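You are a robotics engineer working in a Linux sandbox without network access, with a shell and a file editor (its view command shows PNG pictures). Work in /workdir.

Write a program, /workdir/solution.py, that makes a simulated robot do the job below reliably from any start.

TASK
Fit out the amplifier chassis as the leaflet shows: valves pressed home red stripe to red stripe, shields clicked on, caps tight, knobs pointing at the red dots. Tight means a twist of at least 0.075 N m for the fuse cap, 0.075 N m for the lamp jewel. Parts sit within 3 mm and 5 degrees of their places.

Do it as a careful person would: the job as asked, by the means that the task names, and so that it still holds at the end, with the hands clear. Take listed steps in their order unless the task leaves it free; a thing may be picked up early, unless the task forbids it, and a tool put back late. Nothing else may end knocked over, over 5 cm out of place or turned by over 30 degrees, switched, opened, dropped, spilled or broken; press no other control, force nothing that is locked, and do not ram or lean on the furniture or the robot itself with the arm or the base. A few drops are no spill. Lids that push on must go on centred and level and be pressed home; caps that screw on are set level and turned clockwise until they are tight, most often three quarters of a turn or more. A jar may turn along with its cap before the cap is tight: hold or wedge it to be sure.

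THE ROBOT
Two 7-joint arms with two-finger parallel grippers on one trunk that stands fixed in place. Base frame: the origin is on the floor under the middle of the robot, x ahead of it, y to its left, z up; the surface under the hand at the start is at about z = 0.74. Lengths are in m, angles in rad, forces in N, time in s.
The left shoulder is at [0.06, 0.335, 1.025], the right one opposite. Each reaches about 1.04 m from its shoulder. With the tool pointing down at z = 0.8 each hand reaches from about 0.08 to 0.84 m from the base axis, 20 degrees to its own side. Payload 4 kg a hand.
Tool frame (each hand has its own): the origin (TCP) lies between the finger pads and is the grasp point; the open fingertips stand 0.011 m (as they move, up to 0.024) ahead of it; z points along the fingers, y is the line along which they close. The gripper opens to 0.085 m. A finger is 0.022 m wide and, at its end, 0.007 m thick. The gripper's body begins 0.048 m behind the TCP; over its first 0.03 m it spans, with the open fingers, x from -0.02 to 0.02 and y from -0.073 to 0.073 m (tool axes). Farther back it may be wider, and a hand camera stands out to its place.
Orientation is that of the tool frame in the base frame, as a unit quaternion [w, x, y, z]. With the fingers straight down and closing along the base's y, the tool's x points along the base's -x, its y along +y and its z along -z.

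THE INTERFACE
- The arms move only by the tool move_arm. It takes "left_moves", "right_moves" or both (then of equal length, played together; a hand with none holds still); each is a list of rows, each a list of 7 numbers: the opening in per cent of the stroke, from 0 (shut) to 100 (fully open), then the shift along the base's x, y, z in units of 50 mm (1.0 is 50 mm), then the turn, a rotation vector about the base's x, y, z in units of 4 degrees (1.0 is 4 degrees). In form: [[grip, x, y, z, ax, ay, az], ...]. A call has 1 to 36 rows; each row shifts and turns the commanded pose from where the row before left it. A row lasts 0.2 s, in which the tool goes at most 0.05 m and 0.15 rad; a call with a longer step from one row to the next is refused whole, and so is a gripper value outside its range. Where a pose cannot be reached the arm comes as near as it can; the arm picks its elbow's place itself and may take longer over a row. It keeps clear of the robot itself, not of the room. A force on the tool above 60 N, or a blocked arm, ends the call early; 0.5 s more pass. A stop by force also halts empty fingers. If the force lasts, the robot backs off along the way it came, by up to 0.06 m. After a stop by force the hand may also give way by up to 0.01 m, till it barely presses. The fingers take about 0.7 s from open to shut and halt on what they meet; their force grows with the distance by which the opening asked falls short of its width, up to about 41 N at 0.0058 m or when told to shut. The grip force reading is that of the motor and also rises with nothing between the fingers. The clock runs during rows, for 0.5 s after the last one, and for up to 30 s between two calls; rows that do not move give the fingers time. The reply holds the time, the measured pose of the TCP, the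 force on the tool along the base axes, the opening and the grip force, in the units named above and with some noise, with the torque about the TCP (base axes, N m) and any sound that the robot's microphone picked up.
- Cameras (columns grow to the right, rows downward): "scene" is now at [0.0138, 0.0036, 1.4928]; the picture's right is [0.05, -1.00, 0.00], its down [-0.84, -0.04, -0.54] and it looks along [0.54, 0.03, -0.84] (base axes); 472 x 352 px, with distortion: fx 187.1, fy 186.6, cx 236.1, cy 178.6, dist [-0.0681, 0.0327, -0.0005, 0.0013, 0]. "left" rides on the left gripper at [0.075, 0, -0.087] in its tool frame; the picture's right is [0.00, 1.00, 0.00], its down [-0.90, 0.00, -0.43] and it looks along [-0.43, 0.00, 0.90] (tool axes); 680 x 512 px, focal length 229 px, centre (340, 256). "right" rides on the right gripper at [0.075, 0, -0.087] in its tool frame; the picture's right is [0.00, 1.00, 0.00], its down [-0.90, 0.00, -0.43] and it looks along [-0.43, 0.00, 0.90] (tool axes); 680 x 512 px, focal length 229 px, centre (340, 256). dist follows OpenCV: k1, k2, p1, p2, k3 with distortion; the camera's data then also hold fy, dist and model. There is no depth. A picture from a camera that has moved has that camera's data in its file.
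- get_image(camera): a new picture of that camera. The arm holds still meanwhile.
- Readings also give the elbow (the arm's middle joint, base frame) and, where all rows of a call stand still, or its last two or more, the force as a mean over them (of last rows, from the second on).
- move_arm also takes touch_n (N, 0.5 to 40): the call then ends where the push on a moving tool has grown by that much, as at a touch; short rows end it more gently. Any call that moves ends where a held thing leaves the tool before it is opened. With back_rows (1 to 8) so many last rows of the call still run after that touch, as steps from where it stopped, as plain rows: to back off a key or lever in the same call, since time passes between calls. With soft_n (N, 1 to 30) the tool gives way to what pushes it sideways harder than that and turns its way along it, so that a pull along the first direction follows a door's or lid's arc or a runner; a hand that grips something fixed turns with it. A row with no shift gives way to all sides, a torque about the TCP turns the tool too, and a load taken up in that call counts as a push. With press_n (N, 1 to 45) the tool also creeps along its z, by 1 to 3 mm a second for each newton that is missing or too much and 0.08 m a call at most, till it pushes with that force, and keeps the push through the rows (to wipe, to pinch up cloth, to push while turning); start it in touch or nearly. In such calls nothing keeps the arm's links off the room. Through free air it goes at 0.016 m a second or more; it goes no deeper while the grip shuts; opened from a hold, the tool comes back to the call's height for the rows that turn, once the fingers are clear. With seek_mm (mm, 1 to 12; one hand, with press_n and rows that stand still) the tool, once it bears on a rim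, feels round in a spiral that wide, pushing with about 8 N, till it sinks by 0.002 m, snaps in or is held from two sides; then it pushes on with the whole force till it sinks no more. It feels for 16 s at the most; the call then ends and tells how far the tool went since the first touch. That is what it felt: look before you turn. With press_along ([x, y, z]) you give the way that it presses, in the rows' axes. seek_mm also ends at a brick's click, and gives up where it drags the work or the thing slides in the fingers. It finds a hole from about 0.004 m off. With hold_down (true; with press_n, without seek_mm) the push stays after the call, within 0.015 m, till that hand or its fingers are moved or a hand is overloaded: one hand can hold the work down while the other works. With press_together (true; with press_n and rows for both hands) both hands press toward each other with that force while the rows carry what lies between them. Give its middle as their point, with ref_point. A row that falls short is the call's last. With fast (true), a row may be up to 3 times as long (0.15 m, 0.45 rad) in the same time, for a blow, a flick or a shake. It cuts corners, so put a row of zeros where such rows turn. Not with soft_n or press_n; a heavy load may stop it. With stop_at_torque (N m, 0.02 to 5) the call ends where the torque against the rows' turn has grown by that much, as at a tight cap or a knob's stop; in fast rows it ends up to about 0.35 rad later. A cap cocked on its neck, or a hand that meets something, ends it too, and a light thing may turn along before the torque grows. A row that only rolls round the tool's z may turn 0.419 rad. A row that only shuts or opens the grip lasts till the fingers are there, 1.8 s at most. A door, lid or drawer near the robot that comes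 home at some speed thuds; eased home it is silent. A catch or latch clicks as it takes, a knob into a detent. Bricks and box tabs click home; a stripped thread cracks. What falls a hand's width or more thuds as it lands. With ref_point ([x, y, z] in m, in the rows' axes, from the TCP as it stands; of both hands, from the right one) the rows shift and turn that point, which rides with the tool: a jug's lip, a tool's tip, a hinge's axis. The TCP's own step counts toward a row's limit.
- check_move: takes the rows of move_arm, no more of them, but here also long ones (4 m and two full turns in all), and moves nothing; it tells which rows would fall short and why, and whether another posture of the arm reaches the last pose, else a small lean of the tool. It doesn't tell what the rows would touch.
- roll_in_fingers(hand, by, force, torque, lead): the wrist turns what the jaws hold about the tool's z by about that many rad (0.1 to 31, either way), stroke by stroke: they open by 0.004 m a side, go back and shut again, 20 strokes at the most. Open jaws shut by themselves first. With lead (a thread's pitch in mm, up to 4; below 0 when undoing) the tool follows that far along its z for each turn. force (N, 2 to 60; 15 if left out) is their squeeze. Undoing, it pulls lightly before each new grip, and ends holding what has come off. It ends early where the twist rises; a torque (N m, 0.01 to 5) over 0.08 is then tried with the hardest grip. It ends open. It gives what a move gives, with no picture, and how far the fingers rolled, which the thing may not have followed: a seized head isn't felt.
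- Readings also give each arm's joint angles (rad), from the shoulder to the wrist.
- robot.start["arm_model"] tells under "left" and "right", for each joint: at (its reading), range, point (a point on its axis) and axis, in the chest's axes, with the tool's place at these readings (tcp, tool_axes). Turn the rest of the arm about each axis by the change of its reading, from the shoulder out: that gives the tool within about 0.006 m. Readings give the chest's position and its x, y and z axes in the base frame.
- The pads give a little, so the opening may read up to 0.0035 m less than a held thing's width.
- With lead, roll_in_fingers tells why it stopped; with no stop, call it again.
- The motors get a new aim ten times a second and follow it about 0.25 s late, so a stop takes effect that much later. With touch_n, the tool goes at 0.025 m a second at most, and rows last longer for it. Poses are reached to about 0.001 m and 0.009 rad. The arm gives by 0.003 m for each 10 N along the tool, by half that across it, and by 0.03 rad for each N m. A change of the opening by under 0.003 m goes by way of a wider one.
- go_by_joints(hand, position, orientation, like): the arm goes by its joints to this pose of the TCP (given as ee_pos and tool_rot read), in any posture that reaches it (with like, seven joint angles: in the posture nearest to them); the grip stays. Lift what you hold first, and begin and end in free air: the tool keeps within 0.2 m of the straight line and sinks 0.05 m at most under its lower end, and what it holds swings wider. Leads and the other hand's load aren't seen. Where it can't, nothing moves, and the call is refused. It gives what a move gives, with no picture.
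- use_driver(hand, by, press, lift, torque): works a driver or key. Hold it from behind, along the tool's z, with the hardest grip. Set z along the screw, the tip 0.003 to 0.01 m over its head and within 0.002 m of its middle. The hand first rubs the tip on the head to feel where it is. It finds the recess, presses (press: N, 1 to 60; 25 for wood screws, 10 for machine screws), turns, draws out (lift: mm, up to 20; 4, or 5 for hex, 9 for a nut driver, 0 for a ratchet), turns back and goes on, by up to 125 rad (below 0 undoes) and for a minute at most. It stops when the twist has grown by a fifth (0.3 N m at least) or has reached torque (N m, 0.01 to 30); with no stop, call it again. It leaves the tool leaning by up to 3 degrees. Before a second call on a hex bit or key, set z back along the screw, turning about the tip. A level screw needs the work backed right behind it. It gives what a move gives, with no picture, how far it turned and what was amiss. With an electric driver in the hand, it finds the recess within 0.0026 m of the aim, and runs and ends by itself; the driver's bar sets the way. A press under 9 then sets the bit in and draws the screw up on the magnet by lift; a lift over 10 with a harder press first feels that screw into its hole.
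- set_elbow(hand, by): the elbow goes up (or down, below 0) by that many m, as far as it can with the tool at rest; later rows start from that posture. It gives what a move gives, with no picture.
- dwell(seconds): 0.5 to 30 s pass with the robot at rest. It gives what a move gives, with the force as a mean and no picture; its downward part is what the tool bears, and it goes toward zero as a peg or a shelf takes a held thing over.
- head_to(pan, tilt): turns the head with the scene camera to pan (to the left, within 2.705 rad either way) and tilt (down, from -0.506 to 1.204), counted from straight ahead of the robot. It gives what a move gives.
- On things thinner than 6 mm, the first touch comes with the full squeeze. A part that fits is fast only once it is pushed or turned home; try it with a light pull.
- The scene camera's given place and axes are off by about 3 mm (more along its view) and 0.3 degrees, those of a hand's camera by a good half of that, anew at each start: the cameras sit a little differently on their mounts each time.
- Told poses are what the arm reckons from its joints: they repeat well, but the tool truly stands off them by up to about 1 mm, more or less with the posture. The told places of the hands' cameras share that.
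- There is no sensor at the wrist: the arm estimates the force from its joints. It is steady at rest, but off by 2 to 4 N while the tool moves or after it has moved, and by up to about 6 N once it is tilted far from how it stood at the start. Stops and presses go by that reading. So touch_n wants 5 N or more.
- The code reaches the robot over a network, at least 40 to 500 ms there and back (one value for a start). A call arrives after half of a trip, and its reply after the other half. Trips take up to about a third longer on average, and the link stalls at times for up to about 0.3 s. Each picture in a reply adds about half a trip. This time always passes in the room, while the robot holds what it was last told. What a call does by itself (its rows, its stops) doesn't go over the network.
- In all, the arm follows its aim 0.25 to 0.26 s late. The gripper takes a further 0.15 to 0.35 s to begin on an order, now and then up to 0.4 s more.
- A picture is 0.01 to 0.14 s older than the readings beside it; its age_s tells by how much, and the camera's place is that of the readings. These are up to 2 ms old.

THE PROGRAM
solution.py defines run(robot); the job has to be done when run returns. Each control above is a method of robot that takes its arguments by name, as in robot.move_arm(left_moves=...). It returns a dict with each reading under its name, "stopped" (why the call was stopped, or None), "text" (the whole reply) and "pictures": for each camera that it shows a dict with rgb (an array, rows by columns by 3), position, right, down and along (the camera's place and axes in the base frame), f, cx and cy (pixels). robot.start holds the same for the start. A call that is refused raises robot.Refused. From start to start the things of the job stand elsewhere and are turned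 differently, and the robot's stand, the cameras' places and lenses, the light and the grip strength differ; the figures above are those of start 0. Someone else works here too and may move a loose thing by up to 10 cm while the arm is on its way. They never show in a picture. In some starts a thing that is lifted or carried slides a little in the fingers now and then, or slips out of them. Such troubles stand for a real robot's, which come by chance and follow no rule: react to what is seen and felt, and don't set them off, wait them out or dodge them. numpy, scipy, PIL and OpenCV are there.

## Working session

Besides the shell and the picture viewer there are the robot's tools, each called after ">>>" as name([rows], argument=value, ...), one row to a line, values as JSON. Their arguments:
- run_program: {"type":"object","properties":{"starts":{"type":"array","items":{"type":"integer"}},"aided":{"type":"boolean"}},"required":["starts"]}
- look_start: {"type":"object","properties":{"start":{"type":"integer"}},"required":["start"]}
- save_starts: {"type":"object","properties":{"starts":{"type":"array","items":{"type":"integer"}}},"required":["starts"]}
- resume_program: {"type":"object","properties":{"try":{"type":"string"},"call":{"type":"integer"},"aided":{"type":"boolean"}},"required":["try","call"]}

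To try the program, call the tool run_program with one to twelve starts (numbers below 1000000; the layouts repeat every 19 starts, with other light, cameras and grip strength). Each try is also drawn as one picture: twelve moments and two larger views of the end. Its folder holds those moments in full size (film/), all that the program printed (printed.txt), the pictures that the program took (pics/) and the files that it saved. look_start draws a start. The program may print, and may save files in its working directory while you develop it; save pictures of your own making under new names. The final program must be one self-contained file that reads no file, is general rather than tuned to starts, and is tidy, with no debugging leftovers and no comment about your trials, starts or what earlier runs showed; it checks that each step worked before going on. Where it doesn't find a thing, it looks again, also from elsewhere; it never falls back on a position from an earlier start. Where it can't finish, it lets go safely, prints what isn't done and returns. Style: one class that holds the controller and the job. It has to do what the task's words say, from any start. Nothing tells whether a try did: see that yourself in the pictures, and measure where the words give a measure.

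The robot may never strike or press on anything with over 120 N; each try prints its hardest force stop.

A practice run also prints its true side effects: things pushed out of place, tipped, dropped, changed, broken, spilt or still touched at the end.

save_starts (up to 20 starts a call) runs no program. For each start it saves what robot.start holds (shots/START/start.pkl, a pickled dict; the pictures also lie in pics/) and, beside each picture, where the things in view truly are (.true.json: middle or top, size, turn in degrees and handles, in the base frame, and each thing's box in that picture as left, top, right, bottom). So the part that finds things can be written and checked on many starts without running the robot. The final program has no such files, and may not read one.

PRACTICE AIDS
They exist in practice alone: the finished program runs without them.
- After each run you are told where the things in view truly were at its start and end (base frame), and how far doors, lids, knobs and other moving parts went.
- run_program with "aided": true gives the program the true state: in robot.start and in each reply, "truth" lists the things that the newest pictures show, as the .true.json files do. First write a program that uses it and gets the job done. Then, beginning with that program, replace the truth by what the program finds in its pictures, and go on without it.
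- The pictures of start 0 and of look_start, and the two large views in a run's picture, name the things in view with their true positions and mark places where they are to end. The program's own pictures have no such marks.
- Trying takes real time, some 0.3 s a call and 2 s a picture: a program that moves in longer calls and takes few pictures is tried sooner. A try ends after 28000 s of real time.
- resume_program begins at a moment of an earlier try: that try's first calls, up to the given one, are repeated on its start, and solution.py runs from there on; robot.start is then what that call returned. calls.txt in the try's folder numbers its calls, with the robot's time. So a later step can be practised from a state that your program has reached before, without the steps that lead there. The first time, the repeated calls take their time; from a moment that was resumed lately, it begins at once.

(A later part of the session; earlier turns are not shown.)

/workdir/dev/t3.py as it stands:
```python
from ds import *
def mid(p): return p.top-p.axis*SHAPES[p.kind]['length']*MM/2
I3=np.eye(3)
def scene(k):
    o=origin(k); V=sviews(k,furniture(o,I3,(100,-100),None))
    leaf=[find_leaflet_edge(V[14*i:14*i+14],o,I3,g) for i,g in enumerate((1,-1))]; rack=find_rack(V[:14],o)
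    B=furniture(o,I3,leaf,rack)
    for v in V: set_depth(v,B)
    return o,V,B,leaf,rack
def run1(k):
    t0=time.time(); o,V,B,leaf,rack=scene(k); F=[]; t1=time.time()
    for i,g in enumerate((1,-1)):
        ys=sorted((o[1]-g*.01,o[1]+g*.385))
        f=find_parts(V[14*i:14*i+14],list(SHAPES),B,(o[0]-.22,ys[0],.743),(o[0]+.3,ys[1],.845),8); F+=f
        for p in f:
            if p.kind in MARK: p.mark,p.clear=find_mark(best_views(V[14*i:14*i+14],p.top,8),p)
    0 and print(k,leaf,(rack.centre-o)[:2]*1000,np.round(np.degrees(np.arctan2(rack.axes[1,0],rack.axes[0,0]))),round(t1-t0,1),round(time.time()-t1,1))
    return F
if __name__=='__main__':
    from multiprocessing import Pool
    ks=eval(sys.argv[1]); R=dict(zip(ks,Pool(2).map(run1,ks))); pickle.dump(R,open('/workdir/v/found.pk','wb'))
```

```bash
cd /workdir; cat dev/faults.py; cat dev/build.sh; cat dev/t7.py | head -80
```

```text
# ---------------------------------------------------------------- dev only: injected faults
FAULT = Record(drop=None, rng=None, P_DROP=0.3, P_SKEW=0.25, dropped=0)
_take, _fit_all, _getattr = ChassisFitter.take, ChassisFitter.fit_all, Proxy.__getattr__


def take(self, plan, views):
    _take(self, plan, views)
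    if FAULT.rng is None:
        FAULT.rng = np.random.default_rng(int(abs(self.origin.sum()) * 1e8) % 10**6)
    u, held = FAULT.rng.uniform(), self.held[plan.hand]
    FAULT.drop = None
    if u < FAULT.P_DROP and FAULT.dropped < 2:
        FAULT.drop = int(FAULT.rng.uniform(0, 30))
    elif u > 1 - FAULT.P_SKEW and is_long(held.kind) and not FAULT.dropped:
        piv, slid = FAULT.rng.uniform(-15, 15), FAULT.rng.uniform(0, 0.014)
        c = held.top - held.axis * (held.top @ held.axis)
        R = turn(EY, piv)
        held.axis = R @ held.axis
        held.top = c + R @ (held.top - c) + slid * held.axis
        held.mark = None if held.mark is None else R @ held.mark
        log('FAULT skew', held.kind, piv, slid * 1000)


def fit_all(self, kind):
    self.surveys, FAULT.dropped = 1, 0
    if not _fit_all(self, kind):
        log('FAULT GAVE UP', kind)
        for s in self.open_sites(kind):
            s.done = True
    return True


def _survey(self, hand, old=ChassisFitter.survey):
    if self.surveys >= 2:
        self.surveys = 5
        return
    old(self, hand)


def getattr_(s, name):
    call = _getattr(s, name)
    if name != 'move_arm':
        return call

    def move(**k):
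        key = 'left_moves' if 'left_moves' in k else 'right_moves'
        hand, rows = key[:-6], k[key]
        held = DEV.job.held[hand]
        if FAULT.drop is None or not held or DEV.job.held[OTHER[hand]]:
            return call(**k)
        if 'touch_n' in k:
            FAULT.drop = 0
        if FAULT.drop >= len(rows):
            FAULT.drop -= len(rows)
            return call(**k)
        n, FAULT.drop = FAULT.drop, None
        FAULT.dropped += 1
        wide = 100 * (held.width + 0.007) / FULL_WIDTH
        reply = call(**{key: rows[:n] + [[wide] + [0] * 6] * 6})
        seen = _getattr(s, 'get_image')(camera='scene').get('truth') or []
        log('FAULT drop', held.kind, 'at', rel(np.array(reply[hand + '_ee_pos'])),
            [(rel(np.array(t['centre'])).tolist(), t['tilt']) for t in seen if TN.get(t['name']) == held.kind
             and not any(getattr(q, 'kind', '') == held.kind and np.linalg.norm(middle_of(q) - t['centre']) < 0.01 for q in DEV.job.scenery())])
        return dict(reply, stopped='the held thing left the tool')
    return move


ChassisFitter.take, ChassisFitter.fit_all, ChassisFitter.survey, Proxy.__getattr__ = take, fit_all, _survey, getattr_
#!/bin/sh
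# build.sh        -> dev/sol.py (clean) and dev/sol_dev.py (with the #D log lines and dev/tail.py)
# build.sh dev|final -> also copies one of them to solution.py
cd /workdir; cat src/[a-z]_*.py | grep -v '^ *#D ' > dev/sol.py
(cat src/[a-z]_*.py | sed 's/^\( *\)#D /\1/'; cat dev/tail.py) > dev/sol_dev.py
[ "$1" = dev ] && cp dev/sol_dev.py solution.py
[ "$1" = final ] && cp dev/sol.py solution.py
python3 -c "import ast;ast.parse(open('dev/sol.py').read());ast.parse(open('dev/sol_dev.py').read())"
"""planning-only dry run on the stored layouts"""
from ds import *
import t3
class Fake:
    class Refused(Exception): pass
    def __init__(s,k):
        s.start=L(f'/workdir/shots/{k}/start.pkl'); s.r=dict(s.start); s.r['left_joint angles']=s.r['right_joint angles']=[0,.3,0,1,0,1,0]; s.t=0; s.notes=[]
    def check_move(s,**k): return {'text':'every row is in reach'}
    def go_by_joints(s,hand,position,orientation,like):
        r=s.r=dict(s.r); r[hand+'_ee_pos']=np.array(position); r[hand+'_tool_rot']=np.array(orientation); s.notes.append('JOINTS'); return r
    def move_arm(s,left_moves=None,right_moves=None,**k):
        h,rows=('left',left_moves) if left_moves else ('right',right_moves); r=s.r=dict(s.r)
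        for row in rows:
            assert np.linalg.norm(row[1:4])<=1 and np.linalg.norm(row[4:])*4<8.59,row
            w,x,y,z=r[h+'_tool_rot']; q=(Rotation.from_rotvec(np.array(row[4:])*4,degrees=True)*Rotation.from_quat([x,y,z,w])).as_quat()
            r[h+'_tool_rot']=q[[3,0,1,2]]; r[h+'_ee_pos']=np.array(r[h+'_ee_pos'])+np.array(row[1:4])*.05; r[h+'_gripper_width']=row[0]*.00085 or .02
        s.t+=.2*len(rows)+.8; r['stopped']=None; r['text']=''; return r
def prep(k):
    o,V,B,leaf,rack=t3.scene(k); F=[]
    f=ChassisFitter(Fake(k)); f.leaflet,f.rack=leaf,rack; f.lay_out(o,np.eye(3))
    for i,g in enumerate((1,-1)):
        low=o[:2]+[-.22,min(-g*.01,g*.4)]; f.remember(V[14*i:14*i+14],low,low+[.51,.41],8)
    pickle.dump((o,leaf,rack,f.loose,f.clutter),open(f'/workdir/v/lay{k}.pk','wb'))
def load(k):
    o,leaf,rack,loose,cl=L(f'/workdir/v/lay{k}.pk'); f=ChassisFitter(Fake(k)); f.leaflet,f.rack=leaf,rack; f.lay_out(o,np.eye(3)); f.loose=loose; f.clutter=cl; f.surveys=1
    tv=f.travel
    def travel(h,g):
        a=f.aim[h].copy()
        try: tv(h,g)
        except Mishap:
            f.robot.notes.append(f'noway {h} {np.round(np.r_[(a[:3]-o)*1000,a[3:]])}->{np.round(np.r_[(g[:3]-o)*1000,g[3:]])}')
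            pickle.dump(dict(hand=h,start=a,goal=g,things=f.things(h),haze=f.haze(),held=f.held[h],width=f.width(h),o=o),open(f'/workdir/v/nw{k}_{len(f.robot.notes)}.pk','wb')); raise
    f.travel=travel
    f.snap=lambda h:None; f.check_loads=lambda s:None
    return f
def dry(k):
    f=load(k); f.read=f.robot.r; out=[]; t0=time.process_time()
    def take(plan):
        f.make_room(plan.hand); f.set_opening(plan.hand,open_width(plan.grip)); g=stance(plan.pos,plan.axes); f.travel(plan.hand,drawn_back(g)); f.slide(plan.hand,g); f.held[plan.hand]=Record(**vars(plan.grip)|in_fingers(plan.part,*f.pose(plan.hand)),width=.02,failed=[],gauged=False)
    for kind,*_ in STEPS:
        s=''
        for it in range(14):
            try:
                h=f.holder()
                if h:
                    held=f.held[h]; f.make_room(h)
                    plan=min(f.plan_sequels(h,held,None if held.mark is None else held.mark[None],f.scenery(),f.free_spots(None),tried=held.failed),key=lambda p:p.cost[0]); held.failed.append(plan.way)
                    if plan.way=='insert':
                        seat=f.seat_stance(h,plan.site,plan.axes[0]); f.travel(h,seat+(plan.site.way+.02)*UP); f.slide(h,seat); plan.site.part=Record(kind=kind,top=plan.site.top,axis=EZ,mark=plan.site.mark); plan.site.done=True; f.let_go(h,held); f.look_at(h,plan.site.part,2)
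                    elif plan.way=='pass':
                        g,p=f.plan_meeting(h); f.travel(h,g); le=stance(p.pos,p.axes)[3:5]; f.look_at(p.hand,p.part,3,[le,le/2,(0,0)])
                        if p.part.mark is None and kind in MARK: p.part.mark=across(p.part.axis)[0]
                        p=f.plan_grip([p.hand],[p.part],f.other_hand(p.hand)); take(p); f.let_go(h,held); s+=f'[pass {np.round(g[3:5])} {p.grip.slant} {p.way} {p.cost:.1f}]'
                    else:
                        f.set_down(h,stance(plan.pos[0],plan.axes[0])); s+=f'[{plan.way}]'
                        if f.loose[-1].mark is None and kind in MARK: f.loose[-1].mark=across(f.loose[-1].axis)[0]
                elif f.open_sites(kind):
                    parts=sorted([p for p in f.loose if p.kind==kind and trust(p)>.6],key=lambda p:-trust(p))[:len(f.open_sites(kind))]
                    if not parts: s+=' NOPART'; break
                    t=time.process_time(); plan=f.plan_grip(SIDE,parts,blind=True); t=time.process_time()-t
                    part=plan.part if plan else parts[0]; push=f.plan_push(part) if f.wants_push(part,plan) else None
                    if push:
                        h,a,b=push; f.push_out(*push); part.top=part.top+(b-a)[:3]/1.2; s+=' PUSH'; continue
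                    if not plan: s+=' NOGRIP'; break
                    if plan.cost>2 or plan.grip.slant or t>1: s+=f' {plan.hand[0]}{plan.grip.slant} {plan.way} {plan.cost:.1f} ({t:.0f}s)'
                    f.look_at(plan.hand,plan.part,3); take(plan); f.loose=[p for p in f.loose if p is not plan.part]; f.slide(plan.hand,f.aim[plan.hand]+.03*UP)
                else: break
            except Mishap as e: s+=f' !{e}'
        f.held=dict.fromkeys(SIDE)
        if s: out.append(kind+':'+s)
    return f'{k} cpu {time.process_time()-t0:.0f} sim {f.robot.t:.0f} '+' | '.join(out)+''.join('\n      '+n for n in f.robot.notes[:6])
if __name__=='__main__':
    from multiprocessing import Pool
    for r in Pool(2).imap(eval(sys.argv[1]),eval(sys.argv[2])):
        if r: print(r,flush=True)
```

```bash
cd /workdir; sed -n 1,520p src/e_job.py
```

```text
# ---------------------------------------------------------------- the job

# The leaflet's steps: kind, places, height of the seated top and length of the way in (mm), pressing force (N).
STEPS = [('bulb', [LAMP_HOLDER], 27, 11, 10),
         ('fuse', [FUSE_HOLDER], 31.5, 18.5, 6),
         ('jewel', [LAMP_HOLDER], 32.5, 16.5, 5),
         ('fuse cap', [FUSE_HOLDER], 35.5, 14, 5),
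         ('small valve', NOVAL, 62.5, 7.5, 16),
         ('shield', NOVAL, 67, 62.5, 12),
         ('power valve', OCTAL[:2], 82.5, 14.5, 25),
         ('rectifier', OCTAL[2:], 96.5, 14.5, 25),
         ('knob', SHAFTS, 19, 13.5, 10)]
SILENT = ('fuse', *SCREWED)
VALVES = ('small valve', 'power valve', 'rectifier')
TIGHT = 0.1
LEAST_TURN = 4.5
PARK = np.array([0.36, 0.63, 0.97, 0, 0, 80])
PARK_JOINTS = [-0.8, 0.35, 0, 1.7, 0, 1.1, 1.9]
LEANS = [(0, 0), (25, 0), (-25, 0), (0, 25), (0, -25)]
PUSH_LEANS = np.vstack([0.7 * np.array(LEANS), 1.2 * np.array(LEANS[1:])])
ASIDE = ['insert', 'pass'] * 9
CELL = 0.003
Mishap = RuntimeError


def count_at(places, part):
    return sum(np.linalg.norm(middle_of(part) - place) < 0.008 for place in places)


class ChassisFitter:
    """Controls both arms and does the job. A Mishap ends the current action; the job goes on from what is then known."""

    def __init__(self, robot):
        self.robot, self.read, self.snapped = robot, robot.start, False
        self.troubles = (Mishap, ValueError, robot.Refused)
        self.mount = {hand: np.zeros(6) for hand in SIDE}
        self.offset = {hand: np.zeros(3) for hand in SIDE}
        self.bench_colour = {hand: np.array([4.9, 0.19, 0.4]) for hand in SIDE}
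        self.aim = {hand: stance(*self.pose(hand)) for hand in SIDE}
        self.opening = dict.fromkeys(SIDE, FULL_WIDTH)
        self.held, self.baulked = dict.fromkeys(SIDE), dict.fromkeys(SIDE, False)
        self.origin, self.axes, self.leaflet, self.rack = None, None, [320, -320], None
        self.boxes, self.loose, self.sites = [], [], []
        self.floor, self.clutter, self.surveys = None, None, 0
        self.missing, self.doubts, self.misses, self.shunned = [], [], [], []
        self.chance = np.random.default_rng(0)

    # ------------------------------------------------------------ moving

    def pose(self, hand):
        w, x, y, z = self.read[hand + '_tool_rot']
        return np.array(self.read[hand + '_ee_pos']) - self.offset[hand], Rotation.from_quat([x, y, z, w]).as_matrix()

    def width(self, hand):
        return self.read[hand + '_gripper_width']

    def error(self, hand, goal):
        """How far (m, degrees) the tool stands from the goal."""
        (pos, axes), (wanted, wanted_axes) = self.pose(hand), pose_of(goal)
        return np.linalg.norm(pos - wanted), np.degrees(Rotation.from_matrix(axes @ wanted_axes.T).magnitude())

    def is_at(self, hand, goal, distance, degrees):
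        return all(np.less(self.error(hand, goal), (distance, degrees)))

    def rows(self, hand, stances):
        pos, axes = poses_of(np.vstack([self.aim[hand], stances]))
        turns = Rotation.from_matrix(axes[1:] @ axes[:-1].transpose(0, 2, 1)).as_rotvec(degrees=True)
        grip = np.full((len(stances), 1), 100 * min(self.opening[hand] / FULL_WIDTH, 1))
        return np.hstack([grip, np.diff(pos, axis=0) / 0.05, turns / 4]).tolist()

    def take_in(self, hand, reply, free):
        """Note a reply. After a free move the arm's aim is where it was sent; else it is where the tool stands."""
        self.read = reply
        for sound in re.findall(r'\b(snap|pop)\b', reply['text']):
            self.snapped = sound == 'snap'
        measured = stance(*self.pose(hand), self.aim[hand][5])
        share = 0.3 if free and not reply['stopped'] and self.is_at(hand, self.aim[hand], 0.003, 2) else 1
        self.aim[hand] = self.aim[hand] + share * (measured - self.aim[hand])

    def play(self, hand, stances, **options):
        """Move through the stances. Only a touch or a press that was asked for may end that early."""
        for first in range(0, len(stances), 36):
            chunk = stances[first:first + 36]
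            reply = self.robot.move_arm(**{hand + '_moves': self.rows(hand, chunk)}, **options)
            self.aim[hand] = chunk[-1]
            self.take_in(hand, reply, 'press_n' not in options)
            slipped = 'left the tool' in (reply['stopped'] or '')
            unforeseen = self.held[hand] if slipped else reply['stopped'] and not options
            self.check_loads(hand if slipped else None)
            if unforeseen:
                raise Mishap(reply['stopped'])
            if reply['stopped']:
                break

    def check_loads(self, suspect):
        """Notice when a held part is gone, draw back from where it fell, and note that place for a search."""
        for hand, held in self.held.items():
            if held and (hand == suspect or self.width(hand) < held.width - 0.004):
                self.held[hand] = None
                self.set_opening(hand, 0)
                if self.width(hand) < 0.5 * held.width:
                    self.missing.append(middle_of(placed(held, *self.pose(hand))))
                    if not self.held[OTHER[hand]]:
                        self.slide(hand, self.aim[hand] + 0.04 * UP)
                    #D log('  SLIP at', rel(self.missing[-1]))
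                    raise Mishap(f'the {held.kind} slipped out')
                self.held[hand], held.width = held, self.width(hand)

    def slide(self, hand, goal, step=0.02, **options):
        """Go straight to a goal near by."""
        goal = np.append(goal[:5], self.aim[hand][5] + wrap(goal[5] - self.aim[hand][5]))
        self.play(hand, np.vstack([between(self.aim[hand], goal, step, 4), goal]), **options)

    def arrive(self, hand, goal):
        """Go straight to a goal near by, and make up for what the arm falls short."""
        self.slide(hand, goal, 0.01)
        if not self.is_at(hand, goal, 0.0006, 0.6):
            self.aim[hand] = stance(*self.pose(hand), self.aim[hand][5])
            self.slide(hand, goal)
        if not self.is_at(hand, goal, 0.0025, 2):
            self.shunned.append((hand, goal))
            #D log('  short', hand, rel(goal[:3]), goal[3:], np.array(self.error(hand, goal)) * [1000, 1])
            raise Mishap('the arm fell short')

    def set_opening(self, hand, width):
        if width != self.opening[hand] or width == 0:
            self.opening[hand] = width
            self.play(hand, np.tile(self.aim[hand], (2, 1)))

    def press(self, hand, force, **options):
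        """Press down. A stretched arm gives outward under a heavy load, so a hard push leans toward the shoulder."""
        inward = (SHOULDER[hand] - self.aim[hand][:3]) * [1, 1, 0]
        lean = 0.5 * max(np.linalg.norm(inward) - 0.47, 0) * (force > 20)
        along = unit(lean * unit(inward) - EZ).tolist()
        self.play(hand, np.tile(self.aim[hand], (6, 1)), press_n=force, press_along=along, **options)

    def scenery(self, but=None):
        parts = [p for p in self.loose if not self.is_astray(p) or trust(p) > 0.7 and self.open_sites(p.kind)]
        parts += [site.part for site in self.sites if site.part]
        return self.boxes + [p for p in parts if not (but and overlap(p, but))]

    def other_hand(self, hand):
        other = OTHER[hand]
        width = open_width(self.held[other]) if self.held[other] else self.width(other)
        return [placed(b, *self.pose(other)) for b in hand_boxes(width)]

    def things(self, hand):
        load = self.held[OTHER[hand]]
        return self.scenery() + self.other_hand(hand) + ([placed(load, *self.pose(OTHER[hand]))] if load else [])

    def haze(self):
        """The room that things may take up which have not been seen yet, or have been moved since."""
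        boxes = [layer(35 if self.surveys else 108)]
        for part in self.loose:
            height = (bounds(part)[1][2] - radius_of(part.kind) * abs(part.axis[2]) - BENCH_Z) / MM
            if trust(part) > 0.75 and height > 35:
                boxes.append(box('haze', (-115, -115, 0), (115, 115, height), np.append(part.top[:2], BENCH_Z)))
        return boxes

    def travel(self, hand, goal):
        """Go to a goal round all that is known."""
        held, start = self.held[hand], self.aim[hand]
        spheres = np.vstack([hand_balls(round(self.width(hand), 3))] + ([load_balls(held)] if held else []))
        for end in windings(hand, start, goal):
            way = plan_route(hand, spheres, start, end, self.things(hand), self.haze(), self.origin[0] - 0.14)
            if way is None:
                continue
            legs = [np.vstack([between(a, b, 0.028 if held else 0.045, 7), b])
                    for a, b in zip(way, way[1:]) if abs(a - b).max() > 1e-6]
            stances = np.vstack(legs or [end])
            coarse = stances[::-(len(stances) // 37 + 1)][::-1]
            if 'every row is in reach' in self.robot.check_move(**{hand + '_moves': self.rows(hand, coarse)})['text']:
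                self.play(hand, stances)
                if self.is_at(hand, end, 0.004, 3):
                    return
                break
        self.shunned.append((hand, goal))
        self.baulked[hand] = True
        #D log('  noway', hand, rel(start[:3]), start[3:], '->', rel(goal[:3]), goal[3:], 'route' if way is not None else 'no route', np.array(self.error(hand, goal)) * [1000, 1]); keep('noway', goal=goal, hand=hand, **state())
        raise Mishap('no way there')

    def is_wound(self, hand, most):
        """Whether the shoulder's joints have wandered from their usual posture."""
        _, pitch, roll = self.read[hand + '_joint angles'][:3]
        return pitch < -0.2 or abs(roll) > most

    def park(self, hand):
        """Take the hand out of the way, and bring its arm back to the usual posture."""
        goal = PARK * [1, SIDE[hand], 1, 1, 1, SIDE[hand]]
        if not self.is_at(hand, goal, 0.02, 10):
            try:
                self.travel(hand, goal)
            except Mishap:
                self.travel(hand, np.array([min(self.aim[hand][0], self.origin[0]), self.aim[hand][1], PARK[2], *self.aim[hand][3:]]))
        if self.is_wound(hand, 0.7) or not self.is_at(hand, goal, 0.02, 10):
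            x, y, z, w = Rotation.from_matrix(pose_of(goal)[1]).as_quat()
            #D log('  unwind', hand, self.read[hand + '_joint angles'])
            self.take_in(hand, self.robot.go_by_joints(hand=hand, position=list(goal[:3]), orientation=[w, x, y, z],
                                                       like=PARK_JOINTS), False)
            #D log('  unwound', hand, self.read[hand + '_joint angles'])

    def straighten(self, hand):
        """Park an arm whose shoulder has wandered far, or less far if the arm has just found no way."""
        wound, self.baulked[hand] = self.is_wound(hand, 0.7 if self.baulked[hand] else 1.45), False
        if wound:
            self.park(hand)

    def make_room(self, hand):
        """Park the other hand, unless it holds a part out to this one."""
        if not self.held[OTHER[hand]]:
            self.park(OTHER[hand])

    # ------------------------------------------------------------ looking

    def picture(self, camera):
        return self.robot.get_image(camera=camera)['pictures'][camera]

    def snap(self, hand):
        view = make_view(self.picture(hand), self.mount[hand])
        view.pos = view.pos - self.offset[hand]
        hidden = hand_mask(view, *self.pose(hand), self.width(hand))
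        develop(view, self.boxes + self.other_hand(hand), hidden, self.bench_colour[hand])
        self.bench_colour[hand] = view.bench_colour
        return view

    def tour(self, hand, stances, take, enough=None):
        """Take a picture at each of the stances that can be reached, till there are enough."""
        pictures = []
        for goal in stances:
            if len(pictures) == enough:
                break
            try:
                self.straighten(hand)
                self.travel(hand, goal)
            except Mishap:
                continue
            self.set_opening(hand, FULL_WIDTH)
            pictures.append(take(hand))
        return pictures

    def look_at(self, hand, part, count, leans=LEANS):
        self.make_room(hand)
        targets = part.top - np.outer([0.1, 0.3, 0.7], part.axis) * length_of(part.kind)
        anchor = targets[1] + self.chance.uniform(-0.008, 0.008, 3)
        valve = part if part.kind in VALVES and part.mark is not None else None
        stances = plan_views(hand, targets, [anchor], leans, (0.13, 0.16, 0.2), 0, self.aim[hand],
                             self.things(hand) + [layer(10)], count + 3, valve)
        views = self.tour(hand, stances, self.snap, count)
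        if len(views) < 2:
            raise Mishap(f'no view of the {part.kind}')
        return views

    def look_over(self, hand, low, high, count):
        """Pictures of a rectangle of the bench, taken from above all that may stand on it."""
        def grid(step):
            xs, ys = (np.arange(a + self.chance.uniform(0, step / 2), b, step) for a, b in zip(low, high))
            return np.array([(x, y, BENCH_Z + 0.015) for x in xs for y in ys])

        self.make_room(hand)
        targets = grid(0.04)
        for b in self.boxes:
            if b.name in ('chassis', 'rack'):
                targets[box_gap(b, targets) < 0, 2] += 2 * b.half[2]
        targets = targets[np.all([box_gap(b, targets) > 0.002 for b in self.boxes], 0)]
        stances = plan_views(hand, targets, grid(0.08), LEANS, (0.22, 0.26), BENCH_Z + 0.145, self.aim[hand],
                             self.things(hand), count)
        return self.tour(hand, short_tour(hand, self.aim[hand], stances), self.snap)

    def on_chassis(self, points):
        """Points in the chassis' own frame."""
        return (points - self.origin) @ self.axes

    def is_astray(self, part):
        """Whether a loose part lies on the chassis."""
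        return all(abs(self.on_chassis(middle_of(part))[:2]) < (0.087, 0.155))

    def remember(self, views, low, high, count):
        """Bring what is known of a rectangle of the bench up to date."""
        self.clutter[bench_seen(views, self.floor)] = 0
        self.notice_fallen_in(views)
        kinds = [kind for kind in SHAPES if kind == 'thumb nut' or self.open_sites(kind)]
        ceiling = BENCH_Z + 0.105 + 0.045 * bool(self.surveys)
        found = find_parts(views, kinds, self.boxes, self.barred(), [*low, BENCH_Z + 0.003], [*high, ceiling], count)
        unseen = []
        for part in self.loose:
            middle = middle_of(part)
            near = best_views(views, middle, 7) if ((low < middle[:2]) & (middle[:2] < high)).all() else []
            if len(near) < 2:
                unseen.append(part)
                continue
            again = settle(near, part, self.boxes)
            if trust(again) < 0.5:
                if trust(part) > 0.8 and self.open_sites(part.kind):
                    self.missing.append(middle)
                continue
            if np.linalg.norm(middle_of(again) - middle) < 0.003 and angle(again.axis, part.axis) < 10:
                again.score = max(again.score, (again.score + part.score) / 2)
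            if trust(again) > 0.75:
                found.append(again)
            else:
                unseen.append(part)
        found = strongest([p for p in found if trust(p) > 0.55 and self.may_be_loose(p)])
        for part in found:
            part.mark, _ = find_mark(best_views(views, part.top, 8), part)
        self.loose = strongest(found + [p for p in unseen if not any(trust(q) > 0.75 and overlap(p, q) for q in found)])

    def notice_fallen_in(self, views):
        """Note a part of the present step that stands in its place without having been fitted."""
        for site in self.open_sites(next(site.kind for site in self.sites if not site.done)):
            near = best_views(views, site.top, 7)
            if not site.part and len(near) > 2:
                part = max((polish(near, site.kind, middle_of(site) + dz * EZ, EZ, None, 'shift', (0.8, 0.4))
                            for dz in (0, 0.002, 0.007, 0.014)), key=trust)
                if trust(part) > 0.58:
                    #D log('  fallen in', vs(part))
                    site.part, site.fast = part, False

    def barred(self):
        """Where no loose part is to be sought: in a fitted one, or in the pictures of parts on the leaflet."""
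        rear = [box('rear', (x, right, -100), (400, left, 400), self.origin, self.axes)
                for x, left, right in ((60, 150, -150), (135, *self.leaflet))]
        return rear + [site.part for site in self.sites if site.part]

    def may_be_loose(self, part):
        return not any(overlap(part, thing) if hasattr(thing, 'kind') else box_gap(thing, middle_of(part)) < 0
                       for thing in self.barred())

    def furnish(self):
        self.boxes = furniture(self.origin, self.axes, self.leaflet, self.rack)

    def find_chassis(self):
        picture = self.robot.start['pictures']['scene']
        for pan, tilt in ((0, 0.9), (0.3, 1.05), (-0.3, 0.8), (None, None)):
            score, self.origin, yaw = spot_chassis(make_view(picture))
            if score > 0.75:
                self.axes = turn(EZ, yaw)
                return self.furnish()
            if pan is not None:
                for hand in SIDE:
                    self.slide(hand, np.append([0.33, SIDE[hand] * 0.46], self.aim[hand][2:]), 0.04)
                self.robot.head_to(pan=pan, tilt=tilt)
                picture = self.picture('scene')
        raise Mishap('the chassis was not found')

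    def calibrate_hand(self, hand):
        """Find the camera's mount, and where this arm takes the chassis to be. The first hand fixes the frame."""
        self.make_room(hand)
        side, yaw = SIDE[hand], bearing(self.axes[:, 0])
        for x, z in ((-0.02, 0.09), (-0.04, 0.1), (-0.01, 0.12)):
            stances = [np.array([*(self.origin + self.axes @ [x, side * y, z]), side * lean, 0, side * spin])
                       for y, lean, spin in ((0, 0, 0), (-0.07, 0, 0), (0, 25, 0), (0, -25, 0), (0, 0, 180), (0.07, 0, 90))]
            pictures = self.tour(hand, stances, self.picture)
            result = calibrate(pictures, self.origin, yaw) if pictures else None
            if result:
                break
        else:
            raise Mishap('the sockets were not found')
        self.mount[hand], origin, yaw = result
        if not self.sites:
            self.lay_out(np.append(origin[:2], BENCH_Z + CHASSIS_HEIGHT), turn(EZ, yaw))
        self.offset[hand] = origin - self.origin
        #D log('calibrated', hand, len(pictures), self.mount[hand] * 1000, origin * 1000, yaw)
        self.aim[hand] = stance(*self.pose(hand))

    def lay_out(self, origin, axes):
        self.origin, self.axes = origin, axes
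        self.furnish()
        self.sites = [Record(kind=kind, top=origin + axes @ np.array([x, y, top]) * MM, axis=EZ, way=way * MM, force=force,
                             mark=axes @ EX * (1 if kind == 'knob' else -1) if kind in MARK else None,
                             part=None, done=False, seated=False, fast=False, turned=0, tries=0)
                      for kind, places, top, way, force in STEPS for x, y, _ in places]
        self.floor = plane_grid(np.append(origin[:2], BENCH_Z + 0.004), np.eye(3), 110, 180, CELL)
        self.clutter = np.ones(self.floor.shape[:2], np.float32)

    def survey(self, hand):
        """Look over this hand's half of the bench for the leaflet's edge, the rack and the parts."""
        self.make_room(hand)
        side = SIDE[hand]
        stances = [np.array([*(self.origin + self.axes @ [x, side * y, 0.125]), 0, lean, side * yaw])
                   for x, y, lean, yaw in ((0, 0.31, -20, 50), (0.02, 0.39, 0, 90), (0.02, 0.245, 0, 270))]
        views = self.tour(hand, stances, self.snap)
        for view in views:
            set_depth(view, furniture(self.origin, self.axes, (100, -100), None))
        self.leaflet[side < 0] = find_leaflet_edge(views, self.origin, self.axes, side)
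        self.furnish()
        reach, count = (0.4, 11) if self.surveys < 2 else (0.48, 15)
        low = self.origin[:2] + [-0.22, min(-side * 0.01, side * reach)]
        high = low + [0.51, reach + 0.01]
        views += self.look_over(hand, low, high, count)
        self.rack = find_rack(views, self.origin) or self.rack
        self.furnish()
        for view in views:
            set_depth(view, self.boxes)
        #D log('survey', hand, len(views), self.leaflet, self.rack and rel(self.rack.centre))
        self.remember(views, low, high, 8 + 4 * self.surveys)
        #D log('  ', *[f'{p.kind}{rel(middle_of(p))}{angle(p.axis, EZ):.0f}/{trust(p):.2f}' for p in self.loose if side * rel(p.top)[1] > -10]); keep('survey', **state())

    def search(self, place):
        """Look round the place where a part was last known to be."""
        low, high = np.maximum(place[:2] - 0.14, self.origin[:2] - [0.22, 1]), place[:2] + 0.14
        self.remember(self.look_over(nearer_hand(place), low, high, 6), low, high, 4)
        #D log('search', rel(place), *[vs(p) for p in self.loose if np.linalg.norm(p.top - place) < 0.25 and trust(p) > 0.65 and p.kind == next(s.kind for s in self.sites if not s.done)]); keep('search', **state())

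    def doubts_about(self, part):
        return count_at(self.doubts, part)

    def inspect(self, hand, part):
        """The part as seen from near by, and those views."""
        views, middle = self.look_at(hand, part, 4), middle_of(part)
        self.remember(views, middle[:2] - 0.06, middle[:2] + 0.06, 2)
        same = [p for p in self.loose if p.kind == part.kind and overlap(p, part)]
        if not same:
            raise Mishap(f'the {part.kind} is not there')
        fresh = settle(views, same[0], self.boxes)
        if is_long(part.kind) and 0.01 < abs(fresh.axis[2]) < 0.9999:
            fresh = max(fresh, refit(views, fresh, self.boxes, across(fresh.axis), 12), key=lambda fit: appeal(views, fit))
        enough = (0.78 if length_of(part.kind) < 0.04 else 0.68) - 0.04 * min(self.surveys, 2.5)
        if trust(fresh) < enough - 0.1 or (trust(fresh) + trust(part)) / 2 < enough:
            self.doubts.append(middle_of(same[0]))
            #D log('unclear', hand, vs(fresh))
            raise Mishap(f'the {part.kind} is not plain to see')
        vars(same[0]).update(vars(fresh), mark=find_mark(views, fresh)[0])
        #D log('seen', hand, vs(same[0]), 'sg', find_mark(views, fresh)[1], 'was', trust(part))
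        return same[0], views

    # ------------------------------------------------------------ choosing

    def open_sites(self, kind):
        return [site for site in self.sites if site.kind == kind and not site.done]

    def pose_costs(self, hand, width, pos, axes, things, cost=0, bound=np.inf, most=None):
        """What it costs to have the hand at each of these poses, and to come there and go again opened this wide."""
        ends = np.concatenate([pos, pos - STANDOFF * axes[:, :, 2], pos + STANDOFF * EZ])
        slack = leeway(hand, ends, np.tile(axes, (3, 1, 1))).reshape(3, -1).min(0)
        cost = cost + strain(slack) + (angle(axes[:, :, 2], -EZ) / 60) ** 2
        for who, goal in self.shunned:
            there, turned = pose_of(goal)
            alike = np.einsum('pij,ij->p', axes, turned) > 1 + 2 * np.cos(np.radians(25))
            cost = cost + 2 * (who == hand) * alike * (np.linalg.norm(pos - there, axis=1) < 0.1)
        able = np.argsort(cost)[:most]
        able = able[cost[able] < bound]
        total = np.full(len(pos), np.inf)
        if len(able):
            sweep = pos[able] - np.multiply.outer(np.linspace(0, STANDOFF, 4), axes[able, :, 2])
            gaps = clearance(hand, hand_balls(width), sweep.reshape(-1, 3), np.tile(axes[able], (4, 1, 1)), things)
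            total[able] = cost[able] + tightness(gaps.reshape(4, -1).min(0))
        return total

    def clutter_at(self, points):
        """For each row of points: the share of them that is low over a spot not seen to be bare bench."""
        cells = (points - self.floor[0, 0])[..., 1::-1] / CELL
        return (lookup(self.clutter, cells) * (points[..., 2] < BENCH_Z + 0.014)).mean(-1)

    def free_spots(self, but):
        """Two places on the bench in front of the chassis, within both hands' reach, with room round them."""
        spots = np.array([(self.origin[0] - x, y, BENCH_Z) for x in (0.145, 0.165) for y in np.arange(-0.16, 0.17, 0.02)])
        ring = plane_grid(np.zeros(3), np.eye(3), 3, 3, 0.008).reshape(-1, 3)
        room = np.min([gap_to(thing, spots + 0.01 * EZ) for thing in self.scenery(but)], 0)
        order = spots[np.argsort(self.clutter_at(spots[:, None] + ring) - 20 * np.minimum(room, 0.055) + abs(spots[:, 1]))]
        return order[0], next(s for s in order if np.linalg.norm(s - order[0]) > 0.07)

    def plan_insertions(self, hand, grip, marks, things, bound):
        """For each open site and each direction that the mark may have in the hand: cost and pose of the tool there."""
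        for site in self.open_sites(grip.kind):
            if site.part and any(thing is site.part for thing in things):
                continue
            pos, axes = tool_poses(grip, site.top, EZ)
            cost = 0.4 - 2 * SIDE[hand] * self.on_chassis(site.top)[1]
            if site.kind in VALVES:
                cost = cost + 0.8 * ramp(angle(axes[:, :, 0], site.mark), 60, 150)
            cost = self.pose_costs(hand, open_width(grip), pos, axes, things, cost, bound)
            k = [cost.argmin()] if marks is None else (marks @ (site.mark @ axes).T).argmax(1)
            yield Record(way='insert', site=site, cost=cost[k], pos=pos[k], axes=axes[k])

    def plan_sequels(self, hand, grip, marks, things, spots, bound=np.inf, tried=(), blind=False):
        """The ways to go on with a part in this grip. Marks lists the directions that its mark may have, if known."""
        kind, sequels = grip.kind, []
        for price, way in sorted((price + 2.5 * tried.count(way), way) for way, price in ways_on(grip).items()):
            plans = []
            if price >= bound:
                break
            if way == 'insert' and (marks is not None or kind not in MARK or blind):
                plans = list(self.plan_insertions(hand, grip, marks, things, bound - price))
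            elif way == 'pass':
                reach = [leeway(OTHER[hand], *tool_poses(grips(kind)[0], site.top + STANDOFF * EZ, EZ)).max()
                         for site in self.open_sites(kind)]
                plans = [Record(way=way, cost=np.array([0.6 + min(strain(max(reach)), 3)]))]
            elif way != 'insert':
                rests = [(s + EZ * length_of(kind), EZ) for s in spots] if way == 'stand' else [
                    (s + EZ * radius_of(kind) + axis * length_of(kind) / 2, axis) for s in spots for axis in (EX, -EX)]
                pos, axes = (np.concatenate(p) for p in zip(*(tool_poses(grip, *rest) for rest in rests)))
                cost = self.pose_costs(hand, open_width(grip), pos[::3], axes[::3], things, 0, bound - price, 16)
                k = [cost.argmin()]
                plans = [Record(way=way, cost=cost[k], pos=pos[::3][k], axes=axes[::3][k])]
            for plan in plans:
                plan.cost = plan.cost + price
                bound = min(bound, plan.cost.max())
            sequels += plans
        return sequels

    def plan_grip(self, hands, parts, in_the_way=(), bound=np.inf, blind=False, tried=(), holds=grips):
        """The cheapest way for one of the hands to take one of the parts, counting what has to follow; or None.

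        A blind plan takes it that a mark not seen so far will turn out to lie well.
        """
        kind, best = parts[0].kind, None
        spots, scenery = self.free_spots(parts[0]), [self.scenery(part) for part in parts]
        for least, _, grip in sorted((g.cost + min(ways_on(g).values()), k, g) for k, g in enumerate(holds(kind))):
            if least >= bound:
                break
            for hand, (part, things) in product(hands, zip(parts, scenery)):
                pos, axes, cost = grip_poses(grip, part, is_lying(part) and not in_the_way and not is_pinch(grip))
                tips = fingertips(pos, axes, open_width(grip))
                digging = (tips[..., 2].min(1) < lowest(kind, part.top, part.axis) + 0.0008) & (not in_the_way)
                cost = np.where(digging, np.inf, cost + 3 * self.clutter_at(tips))
                cost = self.pose_costs(hand, open_width(grip), pos, axes, things + list(in_the_way), cost, bound - least)
                if not np.isfinite(cost).any():
                    continue
```

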